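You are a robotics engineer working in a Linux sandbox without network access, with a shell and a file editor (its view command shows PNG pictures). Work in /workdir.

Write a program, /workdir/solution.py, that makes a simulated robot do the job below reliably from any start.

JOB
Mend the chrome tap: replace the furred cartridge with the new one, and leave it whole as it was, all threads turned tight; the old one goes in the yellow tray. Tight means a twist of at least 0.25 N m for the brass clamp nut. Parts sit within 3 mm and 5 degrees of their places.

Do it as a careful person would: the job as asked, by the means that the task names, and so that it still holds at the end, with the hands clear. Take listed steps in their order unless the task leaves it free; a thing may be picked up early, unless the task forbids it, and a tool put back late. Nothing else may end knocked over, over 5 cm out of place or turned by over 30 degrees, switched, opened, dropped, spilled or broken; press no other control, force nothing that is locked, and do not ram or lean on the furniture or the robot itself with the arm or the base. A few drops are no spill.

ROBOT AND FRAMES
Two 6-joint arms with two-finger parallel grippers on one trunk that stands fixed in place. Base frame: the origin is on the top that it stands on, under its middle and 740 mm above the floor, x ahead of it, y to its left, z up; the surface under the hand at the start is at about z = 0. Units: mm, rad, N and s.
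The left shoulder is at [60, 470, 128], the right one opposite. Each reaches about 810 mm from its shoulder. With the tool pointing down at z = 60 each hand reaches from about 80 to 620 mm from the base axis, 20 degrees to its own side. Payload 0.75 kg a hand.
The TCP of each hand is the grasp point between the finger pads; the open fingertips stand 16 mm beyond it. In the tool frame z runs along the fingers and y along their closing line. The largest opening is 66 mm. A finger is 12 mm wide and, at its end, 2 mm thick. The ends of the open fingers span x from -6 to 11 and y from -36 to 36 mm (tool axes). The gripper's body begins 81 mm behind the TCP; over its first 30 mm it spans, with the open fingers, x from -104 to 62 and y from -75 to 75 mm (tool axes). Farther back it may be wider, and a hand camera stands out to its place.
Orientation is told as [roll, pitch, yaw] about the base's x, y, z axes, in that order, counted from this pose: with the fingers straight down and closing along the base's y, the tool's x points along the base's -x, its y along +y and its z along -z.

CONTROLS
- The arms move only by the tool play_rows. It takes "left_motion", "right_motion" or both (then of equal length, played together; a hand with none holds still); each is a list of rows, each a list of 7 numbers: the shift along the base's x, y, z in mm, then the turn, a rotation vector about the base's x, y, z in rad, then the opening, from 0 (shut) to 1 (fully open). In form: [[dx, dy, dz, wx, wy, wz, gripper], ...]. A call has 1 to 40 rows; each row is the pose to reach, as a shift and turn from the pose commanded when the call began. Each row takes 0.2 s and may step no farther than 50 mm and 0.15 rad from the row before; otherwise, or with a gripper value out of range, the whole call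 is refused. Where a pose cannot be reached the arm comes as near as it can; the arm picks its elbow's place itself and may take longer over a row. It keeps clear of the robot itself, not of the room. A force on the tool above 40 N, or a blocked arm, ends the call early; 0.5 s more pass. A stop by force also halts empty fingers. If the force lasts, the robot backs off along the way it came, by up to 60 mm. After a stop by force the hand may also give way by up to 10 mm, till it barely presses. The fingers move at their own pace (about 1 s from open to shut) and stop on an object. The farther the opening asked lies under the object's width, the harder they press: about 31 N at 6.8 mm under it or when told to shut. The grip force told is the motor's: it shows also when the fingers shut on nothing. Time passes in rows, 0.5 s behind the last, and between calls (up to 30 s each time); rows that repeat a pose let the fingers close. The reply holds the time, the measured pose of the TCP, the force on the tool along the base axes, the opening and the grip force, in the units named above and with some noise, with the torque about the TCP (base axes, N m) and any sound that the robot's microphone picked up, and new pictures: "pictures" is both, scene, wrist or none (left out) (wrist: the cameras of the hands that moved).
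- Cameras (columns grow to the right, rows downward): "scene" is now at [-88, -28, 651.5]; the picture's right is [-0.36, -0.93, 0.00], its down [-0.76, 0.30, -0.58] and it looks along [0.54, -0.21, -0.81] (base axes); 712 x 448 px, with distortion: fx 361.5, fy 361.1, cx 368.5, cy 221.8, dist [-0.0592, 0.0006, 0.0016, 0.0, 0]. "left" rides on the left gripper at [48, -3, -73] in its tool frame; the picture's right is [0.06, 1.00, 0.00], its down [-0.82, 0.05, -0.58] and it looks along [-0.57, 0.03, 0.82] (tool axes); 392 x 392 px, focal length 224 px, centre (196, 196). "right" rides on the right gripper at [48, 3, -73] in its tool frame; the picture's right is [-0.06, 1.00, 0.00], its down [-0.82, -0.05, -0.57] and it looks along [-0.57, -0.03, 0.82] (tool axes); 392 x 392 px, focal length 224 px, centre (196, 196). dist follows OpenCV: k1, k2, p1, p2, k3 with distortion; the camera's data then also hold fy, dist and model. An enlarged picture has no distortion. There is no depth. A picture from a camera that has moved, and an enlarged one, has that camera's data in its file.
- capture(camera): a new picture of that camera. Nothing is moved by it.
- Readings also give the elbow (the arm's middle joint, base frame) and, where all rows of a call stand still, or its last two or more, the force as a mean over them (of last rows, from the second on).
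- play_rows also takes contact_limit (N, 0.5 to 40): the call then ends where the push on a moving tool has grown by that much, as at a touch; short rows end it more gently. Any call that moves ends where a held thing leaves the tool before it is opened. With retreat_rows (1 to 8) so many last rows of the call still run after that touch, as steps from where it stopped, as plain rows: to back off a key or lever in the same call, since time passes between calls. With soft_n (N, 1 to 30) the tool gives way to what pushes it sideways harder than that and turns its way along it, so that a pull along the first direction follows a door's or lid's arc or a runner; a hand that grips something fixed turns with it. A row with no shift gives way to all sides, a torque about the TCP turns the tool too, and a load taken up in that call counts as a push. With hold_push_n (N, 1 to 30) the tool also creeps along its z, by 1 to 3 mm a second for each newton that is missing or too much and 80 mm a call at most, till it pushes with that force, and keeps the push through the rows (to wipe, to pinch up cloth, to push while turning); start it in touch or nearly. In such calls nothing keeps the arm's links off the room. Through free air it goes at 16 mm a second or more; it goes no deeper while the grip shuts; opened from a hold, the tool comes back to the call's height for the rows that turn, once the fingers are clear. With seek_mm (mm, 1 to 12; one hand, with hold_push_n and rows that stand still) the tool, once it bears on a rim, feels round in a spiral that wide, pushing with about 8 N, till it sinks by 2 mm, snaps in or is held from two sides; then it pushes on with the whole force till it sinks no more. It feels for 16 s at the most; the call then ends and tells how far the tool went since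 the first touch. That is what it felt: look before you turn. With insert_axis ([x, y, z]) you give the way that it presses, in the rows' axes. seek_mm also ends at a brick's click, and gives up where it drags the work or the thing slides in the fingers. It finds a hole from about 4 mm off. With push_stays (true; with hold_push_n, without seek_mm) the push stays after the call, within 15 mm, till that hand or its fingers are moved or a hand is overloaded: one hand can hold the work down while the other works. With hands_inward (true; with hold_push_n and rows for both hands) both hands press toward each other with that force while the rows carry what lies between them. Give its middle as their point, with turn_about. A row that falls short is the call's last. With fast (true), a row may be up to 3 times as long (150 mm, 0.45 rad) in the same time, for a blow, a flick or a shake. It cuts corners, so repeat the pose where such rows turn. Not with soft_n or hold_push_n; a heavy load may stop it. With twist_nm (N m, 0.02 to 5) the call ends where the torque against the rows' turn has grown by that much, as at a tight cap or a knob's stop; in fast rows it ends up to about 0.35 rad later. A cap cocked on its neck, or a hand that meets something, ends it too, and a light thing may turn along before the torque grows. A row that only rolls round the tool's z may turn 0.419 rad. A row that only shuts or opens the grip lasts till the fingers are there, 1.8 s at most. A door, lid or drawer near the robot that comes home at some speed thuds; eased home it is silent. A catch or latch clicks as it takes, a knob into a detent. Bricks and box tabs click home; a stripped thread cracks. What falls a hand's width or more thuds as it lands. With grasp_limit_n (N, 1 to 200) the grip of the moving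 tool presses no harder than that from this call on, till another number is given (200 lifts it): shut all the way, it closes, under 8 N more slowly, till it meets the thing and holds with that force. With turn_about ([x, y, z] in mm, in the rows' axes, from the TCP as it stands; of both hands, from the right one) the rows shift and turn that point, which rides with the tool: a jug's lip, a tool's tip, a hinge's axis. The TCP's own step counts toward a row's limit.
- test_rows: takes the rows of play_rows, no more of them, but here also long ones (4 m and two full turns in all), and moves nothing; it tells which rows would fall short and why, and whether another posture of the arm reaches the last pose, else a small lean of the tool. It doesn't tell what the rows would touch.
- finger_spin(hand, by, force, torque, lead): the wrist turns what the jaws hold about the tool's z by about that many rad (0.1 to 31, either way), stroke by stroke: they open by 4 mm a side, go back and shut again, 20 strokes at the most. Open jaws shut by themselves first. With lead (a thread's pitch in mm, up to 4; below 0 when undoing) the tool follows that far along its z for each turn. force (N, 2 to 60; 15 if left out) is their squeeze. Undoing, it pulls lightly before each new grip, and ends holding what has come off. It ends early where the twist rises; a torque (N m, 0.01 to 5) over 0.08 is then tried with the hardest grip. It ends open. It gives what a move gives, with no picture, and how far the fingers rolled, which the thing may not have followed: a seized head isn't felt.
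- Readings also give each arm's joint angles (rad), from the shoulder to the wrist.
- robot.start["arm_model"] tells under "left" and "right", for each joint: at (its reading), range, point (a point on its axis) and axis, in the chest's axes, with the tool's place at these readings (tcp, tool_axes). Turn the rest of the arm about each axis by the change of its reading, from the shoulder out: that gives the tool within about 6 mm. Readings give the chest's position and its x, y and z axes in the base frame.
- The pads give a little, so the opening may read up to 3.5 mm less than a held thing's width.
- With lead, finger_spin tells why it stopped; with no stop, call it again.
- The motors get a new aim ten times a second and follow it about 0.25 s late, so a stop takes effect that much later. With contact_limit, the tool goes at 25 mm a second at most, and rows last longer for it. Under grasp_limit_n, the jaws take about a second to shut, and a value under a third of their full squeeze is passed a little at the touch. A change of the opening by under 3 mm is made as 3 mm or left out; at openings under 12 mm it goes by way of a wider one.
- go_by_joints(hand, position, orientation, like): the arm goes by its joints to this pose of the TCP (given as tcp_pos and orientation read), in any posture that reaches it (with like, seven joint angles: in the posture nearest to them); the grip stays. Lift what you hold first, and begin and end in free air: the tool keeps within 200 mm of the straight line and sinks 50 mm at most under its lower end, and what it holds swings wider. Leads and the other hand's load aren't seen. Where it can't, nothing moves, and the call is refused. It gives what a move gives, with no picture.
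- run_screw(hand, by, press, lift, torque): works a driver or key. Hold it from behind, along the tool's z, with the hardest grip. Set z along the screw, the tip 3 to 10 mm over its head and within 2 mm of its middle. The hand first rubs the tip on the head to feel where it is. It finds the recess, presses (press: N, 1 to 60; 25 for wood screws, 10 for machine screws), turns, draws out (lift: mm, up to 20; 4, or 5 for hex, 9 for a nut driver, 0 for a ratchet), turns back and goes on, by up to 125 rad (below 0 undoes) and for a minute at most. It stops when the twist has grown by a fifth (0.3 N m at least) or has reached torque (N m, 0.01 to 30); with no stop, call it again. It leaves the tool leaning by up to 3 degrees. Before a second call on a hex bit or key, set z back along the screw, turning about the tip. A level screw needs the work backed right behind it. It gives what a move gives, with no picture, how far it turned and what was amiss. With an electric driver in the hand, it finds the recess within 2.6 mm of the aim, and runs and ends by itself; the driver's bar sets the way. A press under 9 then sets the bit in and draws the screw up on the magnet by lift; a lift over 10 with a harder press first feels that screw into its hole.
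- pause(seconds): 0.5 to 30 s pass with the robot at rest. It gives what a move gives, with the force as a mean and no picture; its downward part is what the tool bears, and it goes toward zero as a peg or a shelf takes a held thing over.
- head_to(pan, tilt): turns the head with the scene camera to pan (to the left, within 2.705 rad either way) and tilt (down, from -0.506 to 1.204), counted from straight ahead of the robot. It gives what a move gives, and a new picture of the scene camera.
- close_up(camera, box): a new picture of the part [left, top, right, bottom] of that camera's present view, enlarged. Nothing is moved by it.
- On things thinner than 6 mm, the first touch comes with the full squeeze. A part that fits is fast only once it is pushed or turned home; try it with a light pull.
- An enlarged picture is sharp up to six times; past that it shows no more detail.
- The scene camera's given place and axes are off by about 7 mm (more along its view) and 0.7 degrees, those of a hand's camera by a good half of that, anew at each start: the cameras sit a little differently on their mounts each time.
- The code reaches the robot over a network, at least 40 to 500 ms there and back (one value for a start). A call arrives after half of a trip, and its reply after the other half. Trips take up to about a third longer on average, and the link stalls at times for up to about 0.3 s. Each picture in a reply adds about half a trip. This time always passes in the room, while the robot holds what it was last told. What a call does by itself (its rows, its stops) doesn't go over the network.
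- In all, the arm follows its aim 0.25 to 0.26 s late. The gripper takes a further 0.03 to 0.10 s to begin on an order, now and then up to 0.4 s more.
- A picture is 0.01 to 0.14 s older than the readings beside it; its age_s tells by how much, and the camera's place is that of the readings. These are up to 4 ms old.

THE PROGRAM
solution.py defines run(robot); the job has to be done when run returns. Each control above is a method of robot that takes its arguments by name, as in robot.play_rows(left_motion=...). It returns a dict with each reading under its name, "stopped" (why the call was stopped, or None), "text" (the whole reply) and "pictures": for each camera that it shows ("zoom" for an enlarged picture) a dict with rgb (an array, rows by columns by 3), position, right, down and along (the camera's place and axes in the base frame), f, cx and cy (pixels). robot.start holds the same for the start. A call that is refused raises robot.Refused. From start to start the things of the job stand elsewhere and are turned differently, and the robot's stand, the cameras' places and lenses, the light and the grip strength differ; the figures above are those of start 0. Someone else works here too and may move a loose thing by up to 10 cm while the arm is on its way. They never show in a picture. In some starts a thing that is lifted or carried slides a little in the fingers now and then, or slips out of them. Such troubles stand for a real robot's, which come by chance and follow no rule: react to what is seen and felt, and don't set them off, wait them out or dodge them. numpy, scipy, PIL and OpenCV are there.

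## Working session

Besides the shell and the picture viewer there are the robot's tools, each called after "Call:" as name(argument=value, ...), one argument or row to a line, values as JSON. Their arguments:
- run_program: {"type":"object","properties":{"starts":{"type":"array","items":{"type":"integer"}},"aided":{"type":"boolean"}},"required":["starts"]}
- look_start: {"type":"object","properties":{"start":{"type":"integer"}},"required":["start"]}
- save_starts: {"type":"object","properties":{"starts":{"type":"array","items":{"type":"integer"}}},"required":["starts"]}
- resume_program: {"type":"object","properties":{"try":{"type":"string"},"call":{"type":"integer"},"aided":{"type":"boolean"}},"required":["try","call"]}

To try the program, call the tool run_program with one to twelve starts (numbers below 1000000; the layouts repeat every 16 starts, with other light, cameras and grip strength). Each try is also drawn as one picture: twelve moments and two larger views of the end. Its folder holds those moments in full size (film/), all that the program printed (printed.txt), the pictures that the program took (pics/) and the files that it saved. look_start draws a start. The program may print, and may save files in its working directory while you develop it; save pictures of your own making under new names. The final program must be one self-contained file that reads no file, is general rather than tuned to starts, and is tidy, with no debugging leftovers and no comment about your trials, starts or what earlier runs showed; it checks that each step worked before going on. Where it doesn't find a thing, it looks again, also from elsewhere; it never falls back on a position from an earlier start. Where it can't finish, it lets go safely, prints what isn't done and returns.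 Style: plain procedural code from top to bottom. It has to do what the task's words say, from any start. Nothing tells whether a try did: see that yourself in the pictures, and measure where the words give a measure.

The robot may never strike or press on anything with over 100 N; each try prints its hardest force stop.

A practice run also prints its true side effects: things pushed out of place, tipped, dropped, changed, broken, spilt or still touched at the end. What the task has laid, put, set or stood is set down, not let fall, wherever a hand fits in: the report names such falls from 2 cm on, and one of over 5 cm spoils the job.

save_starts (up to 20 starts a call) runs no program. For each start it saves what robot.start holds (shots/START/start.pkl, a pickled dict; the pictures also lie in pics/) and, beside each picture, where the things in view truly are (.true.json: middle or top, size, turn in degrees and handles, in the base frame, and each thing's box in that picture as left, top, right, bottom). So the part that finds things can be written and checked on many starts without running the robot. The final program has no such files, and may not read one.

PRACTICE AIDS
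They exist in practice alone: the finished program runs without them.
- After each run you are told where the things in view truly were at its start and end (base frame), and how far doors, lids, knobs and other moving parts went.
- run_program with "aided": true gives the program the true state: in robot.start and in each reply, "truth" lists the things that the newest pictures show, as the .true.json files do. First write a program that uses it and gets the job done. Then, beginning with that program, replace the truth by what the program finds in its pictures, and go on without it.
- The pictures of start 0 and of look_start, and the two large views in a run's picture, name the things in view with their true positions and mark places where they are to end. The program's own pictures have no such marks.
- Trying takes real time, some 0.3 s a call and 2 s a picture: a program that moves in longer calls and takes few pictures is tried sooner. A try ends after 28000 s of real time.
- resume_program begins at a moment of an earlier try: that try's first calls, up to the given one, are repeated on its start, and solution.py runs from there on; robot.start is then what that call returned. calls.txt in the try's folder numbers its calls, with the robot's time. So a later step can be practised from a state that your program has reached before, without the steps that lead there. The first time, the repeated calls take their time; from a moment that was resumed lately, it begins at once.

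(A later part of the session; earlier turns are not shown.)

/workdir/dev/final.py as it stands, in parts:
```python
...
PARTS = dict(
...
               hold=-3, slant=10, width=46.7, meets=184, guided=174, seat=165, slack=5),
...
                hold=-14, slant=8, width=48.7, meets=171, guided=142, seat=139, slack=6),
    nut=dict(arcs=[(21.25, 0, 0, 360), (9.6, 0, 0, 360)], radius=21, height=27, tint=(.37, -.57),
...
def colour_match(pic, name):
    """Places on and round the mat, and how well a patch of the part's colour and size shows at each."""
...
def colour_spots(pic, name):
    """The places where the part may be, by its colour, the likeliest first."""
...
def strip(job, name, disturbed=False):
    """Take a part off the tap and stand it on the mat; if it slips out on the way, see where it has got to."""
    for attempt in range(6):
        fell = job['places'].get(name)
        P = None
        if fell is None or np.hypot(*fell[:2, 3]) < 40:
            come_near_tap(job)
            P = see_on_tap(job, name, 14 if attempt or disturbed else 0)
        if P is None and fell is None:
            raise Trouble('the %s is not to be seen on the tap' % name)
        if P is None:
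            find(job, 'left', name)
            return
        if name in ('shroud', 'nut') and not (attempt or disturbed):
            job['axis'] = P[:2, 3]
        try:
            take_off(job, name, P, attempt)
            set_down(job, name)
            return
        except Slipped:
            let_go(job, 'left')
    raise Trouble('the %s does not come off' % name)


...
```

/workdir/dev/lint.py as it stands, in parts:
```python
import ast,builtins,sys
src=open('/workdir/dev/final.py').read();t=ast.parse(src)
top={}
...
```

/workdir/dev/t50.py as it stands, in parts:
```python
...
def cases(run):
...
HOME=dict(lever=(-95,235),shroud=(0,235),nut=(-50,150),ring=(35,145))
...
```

```bash
cd /workdir; cat > dev/t53.py <<'E'
exec(open('/workdir/dev/t50.py').read().split("if __name__")[0])
scene=[pics[0] for run in ('056','055','049','046') for d,pics in cases(run)]
hand=[]
for d in sorted(glob.glob('/workdir/runs/055_start*')+glob.glob('/workdir/runs/049_start*')):
    L={j['n']:j for j in map(json.loads,open(d+'/log.jsonl'))}
    lines=open(d+'/dev.txt').read().split('\n')
    for l in lines:
        w=l.split()
        if len(w)>4 and w[1]=='fit' and w[2] in('shroud','lever') and '(30, 30, 0)' in l and float(l.split('seen ')[1][:4])>.62:
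            j=L[int(w[0])]; p=dict(j['r']['pics']['zoom']); p['rgb']=cv2.imread(d+'/p%03d_zoom.png'%j['n'])[:,:,::-1].copy()
            p['T']=np.array(j['x']['left'])@np.array(j['x']['left_mount'])
            hand.append((w[2],p,np.array(l.split('[')[1].split(']')[0].split()[:2],float)))
for tint in ((.17,0),(.16,.03),(.15,.04),(.14,.03)):
    for n in('shroud','lever'): PARTS[n]['tint']=tint
    out=[]
    for n in('shroud','lever'):
        other=HOME['lever' if n=='shroud' else 'shroud']
        ranks=[]
        for p in scene:
            sp=[s for s in colour_spots(p,n) if np.linalg.norm(s-other)>25]
            ranks.append(([i for i,s in enumerate(sp) if np.linalg.norm(s-HOME[n])<25]+[9])[0])
        hs=[];hr=[]
        for m,p,xy in hand:
            if m==n:
                pl,sc=colour_match(p,n); hs.append(sc[np.linalg.norm(pl-xy,axis=2)<20].max()); hr.append(([i for i,s in enumerate(colour_spots(p,n)) if np.linalg.norm(s-xy)<25]+[9])[0])
        out.append('%s scene %s hand min %.2f med %.2f ranks %s'%(n,np.bincount(ranks,minlength=10)[[0,1,2,3,9]],min(hs),np.median(hs),np.bincount(hr,minlength=10)[[0,1,2,3,9]]))
    print(tint,*out,sep=' | ')
E
python3 dev/t53.py
```

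```text
(0.17, 0) | shroud scene [43  0  1  0  4] hand min 0.73 med 0.87 ranks [27  0  0  0  0] | lever scene [48  0  0  0  0] hand min 0.77 med 0.84 ranks [29  0  0  0  0]
(0.16, 0.03) | shroud scene [45  1  0  0  2] hand min 0.72 med 0.87 ranks [27  0  0  0  0] | lever scene [48  0  0  0  0] hand min 0.74 med 0.84 ranks [29  0  0  0  0]
(0.15, 0.04) | shroud scene [46  0  0  0  2] hand min 0.67 med 0.85 ranks [27  0  0  0  0] | lever scene [48  0  0  0  0] hand min 0.65 med 0.82 ranks [29  0  0  0  0]
(0.14, 0.03) | shroud scene [45  1  0  0  2] hand min 0.56 med 0.80 ranks [27  0  0  0  0] | lever scene [47  1  0  0  0] hand min 0.56 med 0.77 ranks [28  1  0  0  0]
```

```bash
cd /workdir/dev; python3 - <<'E'
import re
s=open('final.py').read()
n=s.count("        except Slipped:\n")
s=s.replace("        except Slipped:\n","        except Slipped as setback:\n            print('Setback: %s.' % setback)\n")
open('final.py','w').write(s); print(n)
E
python3 lint.py; diff old/final_v56.py final.py; cp final.py ../solution.py; cp final.py old/final_v57.py; python3 -m py_compile ../solution.py
```

```text
4
unused []
1485 lines, longest [(125, 447), (125, 610), (125, 1382), (127, 567), (129, 625), (129, 779)]
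32c32
<     lever=dict(arcs=[(22.2, 0, -60, 60), (24.25, -2, 0, 360)], dots=[-6.13, 6.13], radius=24, height=26, tint=(.17, 0),
---
>     lever=dict(arcs=[(22.2, 0, -60, 60), (24.25, -2, 0, 360)], dots=[-6.13, 6.13], radius=24, height=26, tint=(.16, .03),
34c34
<     shroud=dict(arcs=[(25.25, 0, 0, 360), (9.8, 0, 0, 360)], radius=25, height=38, tint=(.17, 0),
---
>     shroud=dict(arcs=[(25.25, 0, 0, 360), (9.8, 0, 0, 360)], radius=25, height=38, tint=(.16, .03),
464c464,465
<     like = shown * np.clip(1.3 - 1.7 * np.linalg.norm(colour - mat - part['tint'], axis=2) / np.linalg.norm(part['tint']), 0, 1)
---
>     unlike = (colour - mat - part['tint']) / np.maximum(np.linalg.norm(part['tint']), [0, .45])
>     like = shown * np.clip(1.3 - 1.7 * np.linalg.norm(unlike, axis=2), 0, 1)
1198c1199,1200
<         except Slipped:
---
>         except Slipped as setback:
>             print('Setback: %s.' % setback)
1266c1268,1269
<         except Slipped:
---
>         except Slipped as setback:
>             print('Setback: %s.' % setback)
1317c1320,1321
<         except Slipped:
---
>         except Slipped as setback:
>             print('Setback: %s.' % setback)
1435c1439,1440
<         except Slipped:
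---
>         except Slipped as setback:
>             print('Setback: %s.' % setback)
```

Call:
run_program(
  starts=[1012,1013,1014,1015,1016,1017,1018,1019,1020,1021,1022,1023],
  aided=false,
)

```text
start 1012: the program ran to its end; ended at 867 s after 593 calls; force stops 0; side effects: none; picture: runs/057_start1012/film.png
truly, at the start (base frame, mm): new cartridge middle [456.0, -102.0, 49.0], turned -109.0 degrees; chrome shroud middle [390.0, 40.0, 120.0], turned -90.0 degrees; chrome tap lever middle [357.0, 40.0, 152.0], turned -90.0 degrees; yellow tray top [250.0, -175.0, 13.0], turned -90.0 degrees; yellow tray middle [250.0, -175.0, 24.0], turned -90.0 degrees; mixer tap body middle [344.0, 40.0, 62.0], turned -90.0 degrees; plumbing job board middle [350.0, 40.0, 14.0], turned -90.0 degrees; tap leaflet middle [620.0, 40.0, 133.0], turned -90.0 degrees
truly, at the end (base frame, mm): new cartridge middle [389.0, 41.0, 118.0], turned -90.0 degrees; chrome shroud middle [389.0, 41.0, 120.0], turned -90.0 degrees; chrome tap lever middle [356.0, 41.0, 152.0], turned -89.0 degrees; furred cartridge middle [254.0, -182.0, 26.0], turned 21.0 degrees; yellow tray top [250.0, -175.0, 13.0], turned -90.0 degrees; yellow tray middle [250.0, -175.0, 24.0], turned -90.0 degrees; mixer tap body middle [343.0, 41.0, 62.0], turned -90.0 degrees; plumbing job board middle [350.0, 40.0, 14.0], turned -90.0 degrees; tap leaflet middle [620.0, 40.0, 133.0], turned -90.0 degrees
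The tap has its new cartridge and is whole again; the old one is in the tray.

start 1013: the program ran to its end; ended at 1052 s after 896 calls; force stops 5, the hardest at 53 N; side effects: tp nut is still touched; picture: runs/057_start1013/film.png
truly, at the start (base frame, mm): new cartridge middle [370.0, -169.0, 49.0], turned -136.0 degrees; chrome shroud middle [290.0, -10.0, 120.0], turned -90.0 degrees; chrome tap lever middle [257.0, -10.0, 152.0], turned -90.0 degrees; yellow tray top [150.0, -225.0, 13.0], turned -90.0 degrees; mixer tap body middle [244.0, -10.0, 62.0], turned -90.0 degrees; plumbing job board middle [250.0, -10.0, 14.0], turned -90.0 degrees; yellow tray middle [150.0, -225.0, 24.0], turned -90.0 degrees; tap leaflet middle [520.0, -10.0, 133.0], turned -90.0 degrees
truly, at the end (base frame, mm): new cartridge middle [291.0, -10.0, 118.0], turned -92.0 degrees; red thrust ring middle [290.0, -10.0, 125.0], turned -51.0 degrees; brass clamp nut middle [236.0, 65.0, 261.0], turned -22.0 degrees; chrome shroud middle [288.0, 226.0, 28.0], turned -90.0 degrees; chrome tap lever middle [160.0, 224.0, 22.0], turned -87.0 degrees; furred cartridge middle [149.0, -237.0, 25.0], turned -163.0 degrees; yellow tray top [150.0, -226.0, 13.0], turned -90.0 degrees; mixer tap body middle [245.0, -11.0, 62.0], turned -90.0 degrees; yellow tray middle [150.0, -226.0, 24.0], turned -90.0 degrees; plumbing job board middle [250.0, -11.0, 14.0], turned -90.0 degrees; tap leaflet middle [520.0, -10.0, 133.0], turned -90.0 degrees
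Setback: the nut slipped out of the fingers.
Stopped: the left hand cannot reach [-23.  81. 206.]. Not done: put the nut back; put the shroud back; put the lever back.
The hands are not clear: the left hand cannot reach [-37.  90. 228.].

start 1014: the program ran to its end; ended at 861 s after 686 calls; force stops 0; side effects: none; picture: runs/057_start1014/film.png
truly, at the start (base frame, mm): new cartridge middle [453.0, -109.0, 49.0], turned -140.0 degrees; chrome shroud middle [390.0, 40.0, 120.0], turned -90.0 degrees; chrome tap lever middle [357.0, 40.0, 152.0], turned -90.0 degrees; yellow tray top [250.0, -175.0, 13.0], turned -90.0 degrees; yellow tray middle [250.0, -175.0, 24.0], turned -90.0 degrees; mixer tap body middle [344.0, 40.0, 62.0], turned -90.0 degrees; plumbing job board middle [350.0, 40.0, 14.0], turned -90.0 degrees; tap leaflet middle [620.0, 40.0, 133.0], turned -90.0 degrees
truly, at the end (base frame, mm): chrome shroud middle [389.0, 41.0, 120.0], turned -91.0 degrees; chrome tap lever middle [356.0, 42.0, 152.0], turned -91.0 degrees; furred cartridge middle [252.0, -182.0, 26.0], turned 19.0 degrees; yellow tray top [250.0, -175.0, 13.0], turned -90.0 degrees; yellow tray middle [250.0, -175.0, 24.0], turned -90.0 degrees; mixer tap body middle [343.0, 41.0, 62.0], turned -90.0 degrees; plumbing job board middle [350.0, 40.0, 14.0], turned -90.0 degrees; tap leaflet middle [620.0, 40.0, 133.0], turned -90.0 degrees
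The tap has its new cartridge and is whole again; the old one is in the tray.

start 1015: the program ran to its end; ended at 866 s after 625 calls; force stops 0; side effects: none; picture: runs/057_start1015/film.png
truly, at the start (base frame, mm): new cartridge middle [358.0, -104.0, 49.0], turned -118.0 degrees; chrome shroud middle [390.0, 40.0, 120.0], turned -90.0 degrees; chrome tap lever middle [357.0, 40.0, 152.0], turned -90.0 degrees; yellow tray top [250.0, -175.0, 13.0], turned -90.0 degrees; yellow tray middle [250.0, -175.0, 24.0], turned -90.0 degrees; mixer tap body middle [344.0, 40.0, 62.0], turned -90.0 degrees; plumbing job board middle [350.0, 40.0, 14.0], turned -90.0 degrees; tap leaflet middle [620.0, 40.0, 133.0], turned -90.0 degrees
truly, at the end (base frame, mm): new cartridge middle [389.0, 41.0, 118.0], turned -91.0 degrees; chrome shroud middle [389.0, 41.0, 120.0], turned -89.0 degrees; chrome tap lever middle [356.0, 41.0, 152.0], turned -90.0 degrees; furred cartridge middle [253.0, -181.0, 26.0], turned 19.0 degrees; yellow tray top [250.0, -175.0, 13.0], turned -90.0 degrees; yellow tray middle [250.0, -175.0, 24.0], turned -90.0 degrees; mixer tap body middle [342.0, 41.0, 62.0], turned -90.0 degrees; plumbing job board middle [350.0, 40.0, 14.0], turned -90.0 degrees; tap leaflet middle [620.0, 40.0, 133.0], turned -90.0 degrees
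The tap has its new cartridge and is whole again; the old one is in the tray.

start 1016: the program ran to its end; ended at 885 s after 601 calls; force stops 0; side effects: none; picture: runs/057_start1016/film.png
truly, at the start (base frame, mm): new cartridge middle [364.0, -189.0, 49.0], turned -81.0 degrees; chrome shroud middle [390.0, 40.0, 120.0], turned -90.0 degrees; chrome tap lever middle [357.0, 40.0, 152.0], turned -90.0 degrees; yellow tray top [250.0, -175.0, 13.0], turned -90.0 degrees; mixer tap body middle [344.0, 40.0, 62.0], turned -90.0 degrees; yellow tray middle [250.0, -175.0, 24.0], turned -90.0 degrees; plumbing job board middle [350.0, 40.0, 14.0], turned -90.0 degrees; tap leaflet middle [625.0, 46.0, 133.0], turned -90.0 degrees
truly, at the end (base frame, mm): chrome shroud middle [389.0, 41.0, 120.0], turned -91.0 degrees; chrome tap lever middle [356.0, 41.0, 152.0], turned -90.0 degrees; furred cartridge middle [256.0, -182.0, 26.0], turned 20.0 degrees; yellow tray top [250.0, -175.0, 13.0], turned -90.0 degrees; yellow tray middle [250.0, -175.0, 24.0], turned -90.0 degrees; mixer tap body middle [343.0, 41.0, 62.0], turned -90.0 degrees; plumbing job board middle [350.0, 40.0, 14.0], turned -90.0 degrees; tap leaflet middle [625.0, 46.0, 133.0], turned -90.0 degrees
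The tap has its new cartridge and is whole again; the old one is in the tray.

start 1017: the program ran to its end; ended at 705 s after 603 calls; force stops 0; side effects: none; picture: runs/057_start1017/film.png
truly, at the start (base frame, mm): new cartridge middle [377.0, -180.0, 49.0], turned -136.0 degrees; chrome shroud middle [390.0, 40.0, 120.0], turned -90.0 degrees; chrome tap lever middle [357.0, 40.0, 152.0], turned -90.0 degrees; yellow tray top [250.0, -175.0, 13.0], turned -90.0 degrees; yellow tray middle [250.0, -175.0, 24.0], turned -90.0 degrees; mixer tap body middle [344.0, 40.0, 62.0], turned -90.0 degrees; plumbing job board middle [350.0, 40.0, 14.0], turned -90.0 degrees; tap leaflet middle [620.0, 40.0, 133.0], turned -90.0 degrees
truly, at the end (base frame, mm): new cartridge middle [390.0, 41.0, 118.0], turned -90.0 degrees; chrome shroud middle [390.0, 41.0, 120.0], turned -87.0 degrees; chrome tap lever middle [357.0, 41.0, 152.0], turned -90.0 degrees; furred cartridge middle [255.0, -184.0, 26.0], turned 18.0 degrees; yellow tray top [250.0, -175.0, 13.0], turned -90.0 degrees; yellow tray middle [250.0, -175.0, 24.0], turned -90.0 degrees; mixer tap body middle [344.0, 41.0, 62.0], turned -90.0 degrees; plumbing job board middle [350.0, 40.0, 14.0], turned -90.0 degrees
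The tap has its new cartridge and is whole again; the old one is in the tray.

start 1018: the program ran to its end; ended at 932 s after 716 calls; force stops 0; side effects: none; picture: runs/057_start1018/film.png
truly, at the start (base frame, mm): new cartridge middle [364.0, -102.0, 49.0], turned 15.0 degrees; chrome shroud middle [390.0, 40.0, 120.0], turned -90.0 degrees; chrome tap lever middle [357.0, 40.0, 152.0], turned -90.0 degrees; yellow tray top [250.0, -175.0, 13.0], turned -90.0 degrees; yellow tray middle [250.0, -175.0, 24.0], turned -90.0 degrees; mixer tap body middle [344.0, 40.0, 62.0], turned -90.0 degrees; plumbing job board middle [350.0, 40.0, 14.0], turned -90.0 degrees; tap leaflet middle [620.0, 40.0, 133.0], turned -90.0 degrees
truly, at the end (base frame, mm): new cartridge middle [390.0, 41.0, 118.0], turned 91.0 degrees; chrome shroud middle [389.0, 41.0, 120.0], turned -89.0 degrees; chrome tap lever middle [356.0, 40.0, 152.0], turned -89.0 degrees; furred cartridge middle [256.0, -182.0, 26.0], turned 18.0 degrees; yellow tray top [250.0, -175.0, 13.0], turned -90.0 degrees; yellow tray middle [250.0, -175.0, 24.0], turned -90.0 degrees; mixer tap body middle [343.0, 41.0, 62.0], turned -90.0 degrees; plumbing job board middle [350.0, 40.0, 14.0], turned -90.0 degrees; tap leaflet middle [620.0, 40.0, 133.0], turned -90.0 degrees
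The tap has its new cartridge and is whole again; the old one is in the tray.

start 1019: the program ran to its end; ended at 773 s after 600 calls; force stops 0; side effects: none; picture: runs/057_start1019/film.png
truly, at the start (base frame, mm): new cartridge middle [486.0, -128.0, 49.0], turned -165.0 degrees; chrome shroud middle [390.0, 40.0, 120.0], turned -90.0 degrees; chrome tap lever middle [357.0, 40.0, 152.0], turned -90.0 degrees; yellow tray top [250.0, -175.0, 13.0], turned -90.0 degrees; yellow tray middle [250.0, -175.0, 24.0], turned -90.0 degrees; mixer tap body middle [344.0, 40.0, 62.0], turned -90.0 degrees; plumbing job board middle [350.0, 40.0, 14.0], turned -90.0 degrees; tap leaflet middle [620.0, 40.0, 133.0], turned -90.0 degrees
truly, at the end (base frame, mm): new cartridge middle [390.0, 42.0, 118.0], turned -92.0 degrees; chrome shroud middle [390.0, 41.0, 120.0], turned -91.0 degrees; chrome tap lever middle [357.0, 42.0, 152.0], turned -91.0 degrees; furred cartridge middle [253.0, -181.0, 26.0], turned 20.0 degrees; yellow tray top [250.0, -175.0, 13.0], turned -90.0 degrees; yellow tray middle [250.0, -175.0, 24.0], turned -90.0 degrees; mixer tap body middle [343.0, 41.0, 62.0], turned -90.0 degrees; plumbing job board middle [350.0, 40.0, 14.0], turned -90.0 degrees; tap leaflet middle [620.0, 40.0, 133.0], turned -90.0 degrees
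The tap has its new cartridge and is whole again; the old one is in the tray.

start 1020: the program ran to its end; ended at 961 s after 675 calls; force stops 0; side effects: none; picture: runs/057_start1020/film.png
truly, at the start (base frame, mm): new cartridge middle [358.0, -132.0, 49.0], turned -4.0 degrees; chrome shroud middle [290.0, 40.0, 120.0], turned -90.0 degrees; chrome tap lever middle [257.0, 40.0, 152.0], turned -90.0 degrees; yellow tray top [150.0, -175.0, 13.0], turned -90.0 degrees; mixer tap body middle [244.0, 40.0, 62.0], turned -90.0 degrees; plumbing job board middle [250.0, 40.0, 14.0], turned -90.0 degrees; yellow tray middle [150.0, -175.0, 24.0], turned -90.0 degrees; tap leaflet middle [524.0, 37.0, 133.0], turned -91.0 degrees
truly, at the end (base frame, mm): new cartridge middle [290.0, 41.0, 118.0], turned 88.0 degrees; chrome shroud middle [289.0, 41.0, 120.0], turned -90.0 degrees; chrome tap lever middle [256.0, 42.0, 152.0], turned -90.0 degrees; furred cartridge middle [153.0, -186.0, 26.0], turned 18.0 degrees; yellow tray top [150.0, -175.0, 13.0], turned -90.0 degrees; yellow tray middle [150.0, -175.0, 24.0], turned -90.0 degrees; mixer tap body middle [243.0, 41.0, 62.0], turned -90.0 degrees; plumbing job board middle [250.0, 40.0, 14.0], turned -90.0 degrees
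Setback: the nut slipped out of the fingers.
Setback: the nut slipped out of the fingers.
The tap has its new cartridge and is whole again; the old one is in the tray.

start 1021: the program ran to its end; ended at 844 s after 618 calls; force stops 0; side effects: none; picture: runs/057_start1021/film.png
truly, at the start (base frame, mm): new cartridge middle [477.0, -98.0, 49.0], turned -63.0 degrees; chrome shroud middle [390.0, 40.0, 120.0], turned -90.0 degrees; chrome tap lever middle [357.0, 40.0, 152.0], turned -90.0 degrees; yellow tray top [250.0, -175.0, 13.0], turned -90.0 degrees; yellow tray middle [250.0, -175.0, 24.0], turned -90.0 degrees; mixer tap body middle [344.0, 40.0, 62.0], turned -90.0 degrees; plumbing job board middle [350.0, 40.0, 14.0], turned -90.0 degrees; tap leaflet middle [621.0, 49.0, 133.0], turned -90.0 degrees
truly, at the end (base frame, mm): chrome shroud middle [389.0, 41.0, 120.0], turned -89.0 degrees; chrome tap lever middle [356.0, 42.0, 152.0], turned -92.0 degrees; furred cartridge middle [253.0, -180.0, 26.0], turned 19.0 degrees; yellow tray top [250.0, -175.0, 13.0], turned -90.0 degrees; yellow tray middle [250.0, -175.0, 24.0], turned -90.0 degrees; mixer tap body middle [343.0, 41.0, 62.0], turned -90.0 degrees; plumbing job board middle [350.0, 40.0, 14.0], turned -90.0 degrees; tap leaflet middle [621.0, 49.0, 133.0], turned -90.0 degrees
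The tap has its new cartridge and is whole again; the old one is in the tray.

start 1022: the program ran to its end; ended at 757 s after 598 calls; force stops 0; side effects: none; picture: runs/057_start1022/film.png
truly, at the start (base frame, mm): new cartridge middle [390.0, -106.0, 49.0], turned -72.0 degrees; chrome shroud middle [390.0, 40.0, 120.0], turned -90.0 degrees; chrome tap lever middle [357.0, 40.0, 152.0], turned -90.0 degrees; yellow tray top [250.0, -175.0, 13.0], turned -90.0 degrees; yellow tray middle [250.0, -175.0, 24.0], turned -90.0 degrees; mixer tap body middle [344.0, 40.0, 62.0], turned -90.0 degrees; plumbing job board middle [350.0, 40.0, 14.0], turned -90.0 degrees; tap leaflet middle [620.0, 40.0, 133.0], turned -90.0 degrees
truly, at the end (base frame, mm): new cartridge middle [389.0, 41.0, 118.0], turned -92.0 degrees; chrome shroud middle [389.0, 41.0, 120.0], turned -89.0 degrees; chrome tap lever middle [356.0, 41.0, 152.0], turned -90.0 degrees; furred cartridge middle [255.0, -182.0, 26.0], turned 19.0 degrees; yellow tray top [250.0, -175.0, 13.0], turned -90.0 degrees; yellow tray middle [250.0, -175.0, 24.0], turned -90.0 degrees; mixer tap body middle [343.0, 41.0, 62.0], turned -90.0 degrees; plumbing job board middle [350.0, 40.0, 14.0], turned -90.0 degrees; tap leaflet middle [620.0, 40.0, 133.0], turned -90.0 degrees
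The tap has its new cartridge and is whole again; the old one is in the tray.

start 1023: the program ran to its end; ended at 937 s after 625 calls; force stops 0; side effects: none; picture: runs/057_start1023/film.png
truly, at the start (base frame, mm): new cartridge middle [367.0, -124.0, 49.0], turned -20.0 degrees; chrome shroud middle [390.0, 40.0, 120.0], turned -90.0 degrees; chrome tap lever middle [357.0, 40.0, 152.0], turned -90.0 degrees; yellow tray top [250.0, -175.0, 13.0], turned -90.0 degrees; yellow tray middle [250.0, -175.0, 24.0], turned -90.0 degrees; mixer tap body middle [344.0, 40.0, 62.0], turned -90.0 degrees; plumbing job board middle [350.0, 40.0, 14.0], turned -90.0 degrees; tap leaflet middle [623.0, 23.0, 133.0], turned -90.0 degrees
truly, at the end (base frame, mm): new cartridge middle [389.0, 42.0, 118.0], turned -90.0 degrees; chrome shroud middle [389.0, 41.0, 120.0], turned -90.0 degrees; chrome tap lever middle [356.0, 41.0, 152.0], turned -90.0 degrees; furred cartridge middle [253.0, -187.0, 26.0], turned 22.0 degrees; yellow tray top [250.0, -175.0, 13.0], turned -90.0 degrees; yellow tray middle [250.0, -175.0, 24.0], turned -90.0 degrees; mixer tap body middle [343.0, 41.0, 62.0], turned -90.0 degrees; plumbing job board middle [350.0, 40.0, 14.0], turned -90.0 degrees
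Setback: the fingers missed the old cartridge.
The tap has its new cartridge and is whole again; the old one is in the tray.
```

```bash
cd /workdir
cat > dev/sheet.py <<'E'
import glob,cv2,sys,numpy as np
d,lo,hi,w,cols=sys.argv[1],*map(int,sys.argv[2:6])
t=[]
for f in sorted(glob.glob('/workdir/runs/%s/pics/*.png'%d),key=lambda f:int(f.split('/')[-1].split('_')[0])):
    n=int(f.split('/')[-1].split('_')[0])
    if lo<=n<=hi:
        im=cv2.resize(cv2.imread(f),(w,w),interpolation=cv2.INTER_AREA); cv2.putText(im,str(n),(1,13),0,.5,(0,255,255),1); t.append(im)
while len(t)%cols: t.append(np.zeros((w,w,3),np.uint8))
cv2.imwrite('/workdir/chk_s.png',np.vstack([np.hstack(t[i:i+cols]) for i in range(0,len(t),cols)]))
E
python3 dev/sheet.py 057_start1013 420 2000 170 9
```

```text
(no output)
```

View /workdir/chk_s.png

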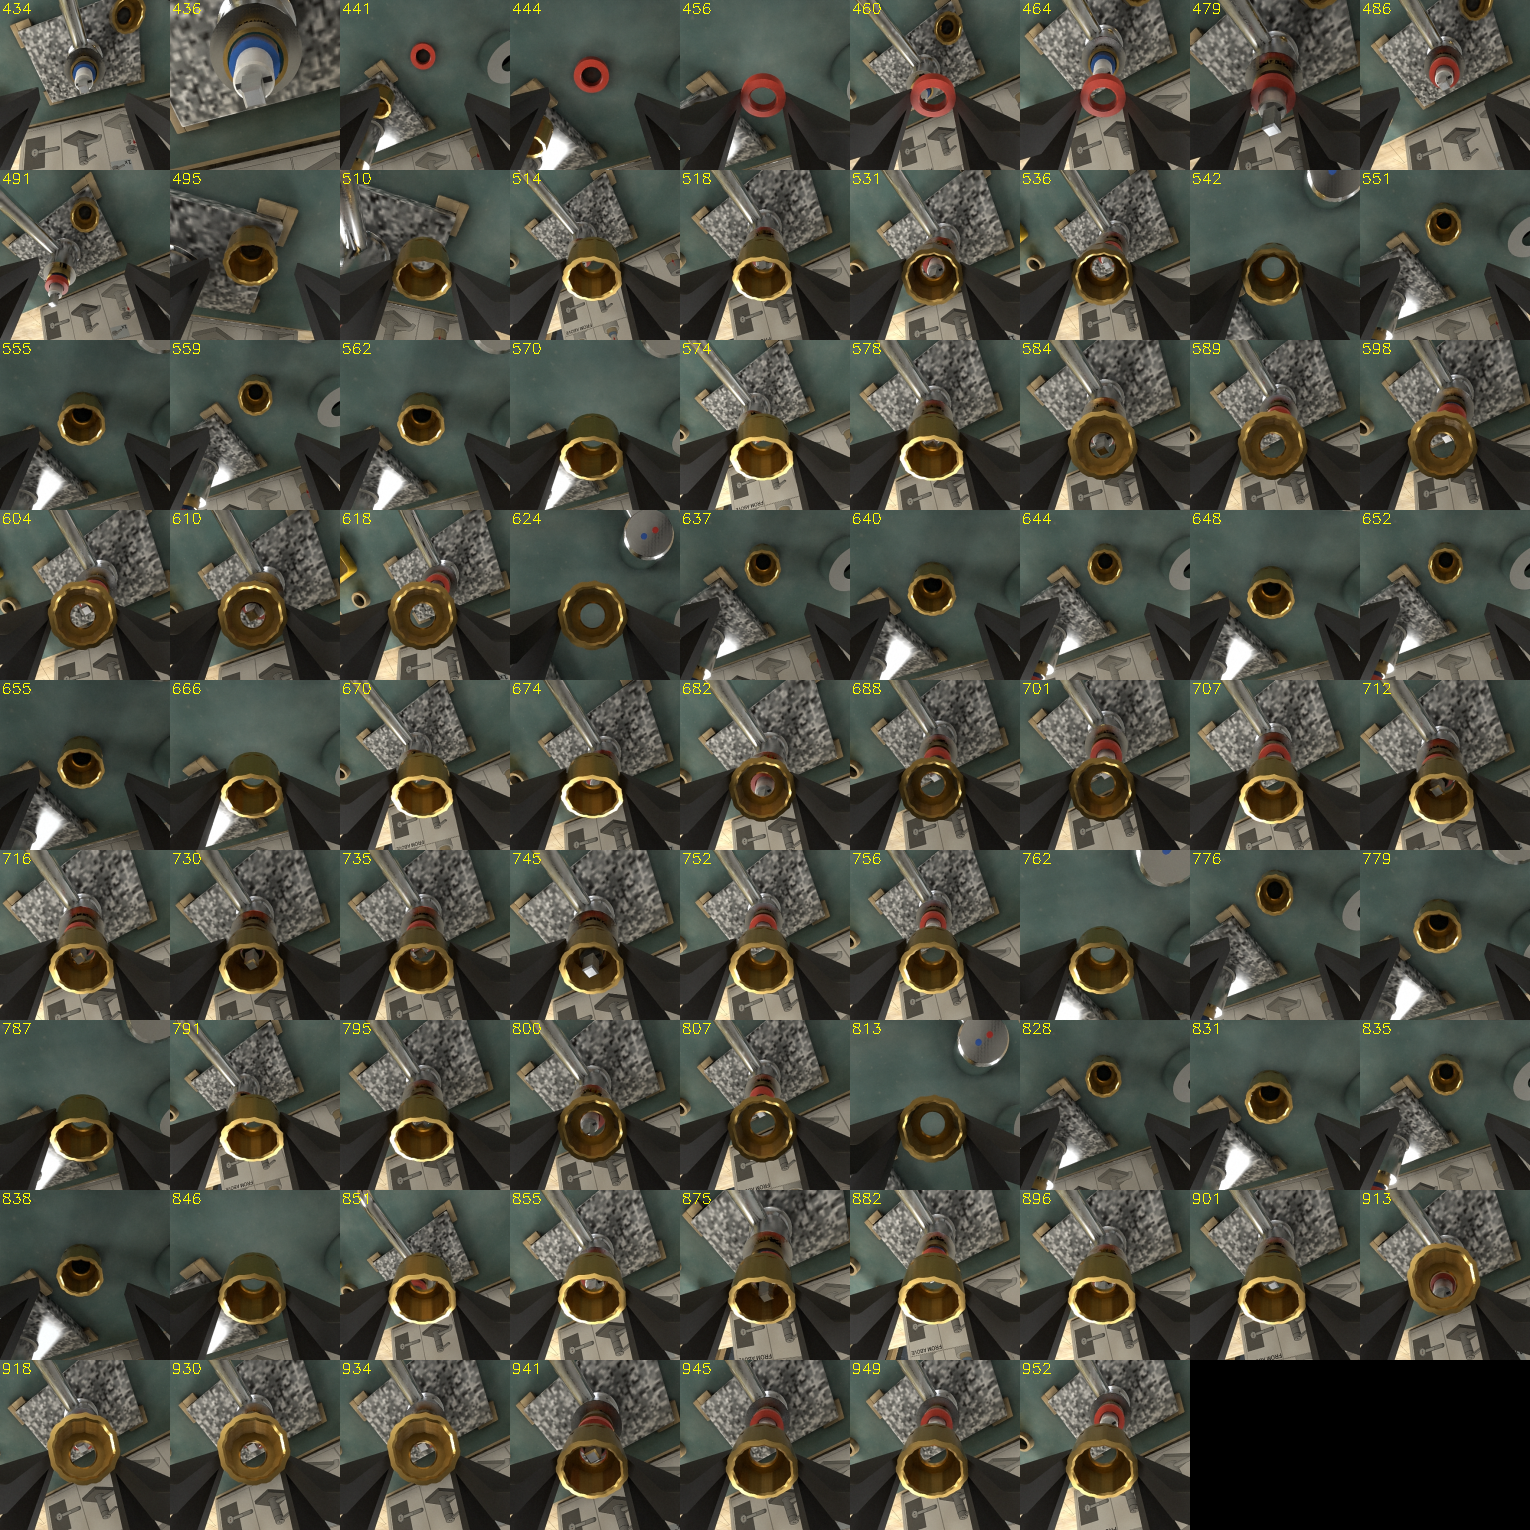

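```bash
cd /workdir; cmp solution.py dev/final.py && echo same; wc -l solution.py; ls dev; ls runs | tail -30
```

```text
same
1484 solution.py
an.py
build.sh
devlog.py
e11.py
e12.py
e13.py
e14.py
e15.py
e16.py
e17.py
e18.py
e19.py
e20.py
e21.py
e22.py
e23.py
e24.py
final.py
lab.py
lg.py
lib0.py
lint.py
m1.py
old
plot.py
sheet.py
sum.sh
t30.py
t31.py
t32.py
t33.py
t34.py
t35.py
t36.py
t37.py
t38.py
t39.py
t40.py
t41.py
t42.py
t43.py
t44.py
t45.py
t46.py
t47.py
t50.py
t51.py
t52.py
t53.py
tr.py
055_start164
055_start165
055_start166
055_start167
055_start168
055_start169
056_start1000
056_start1001
056_start1002
056_start1003
056_start1004
056_start1005
056_start1006
056_start1007
056_start1008
056_start1009
056_start1010
056_start1011
057_start1012
057_start1013
057_start1014
057_start1015
057_start1016
057_start1017
057_start1018
057_start1019
057_start1020
057_start1021
057_start1022
057_start1023
```

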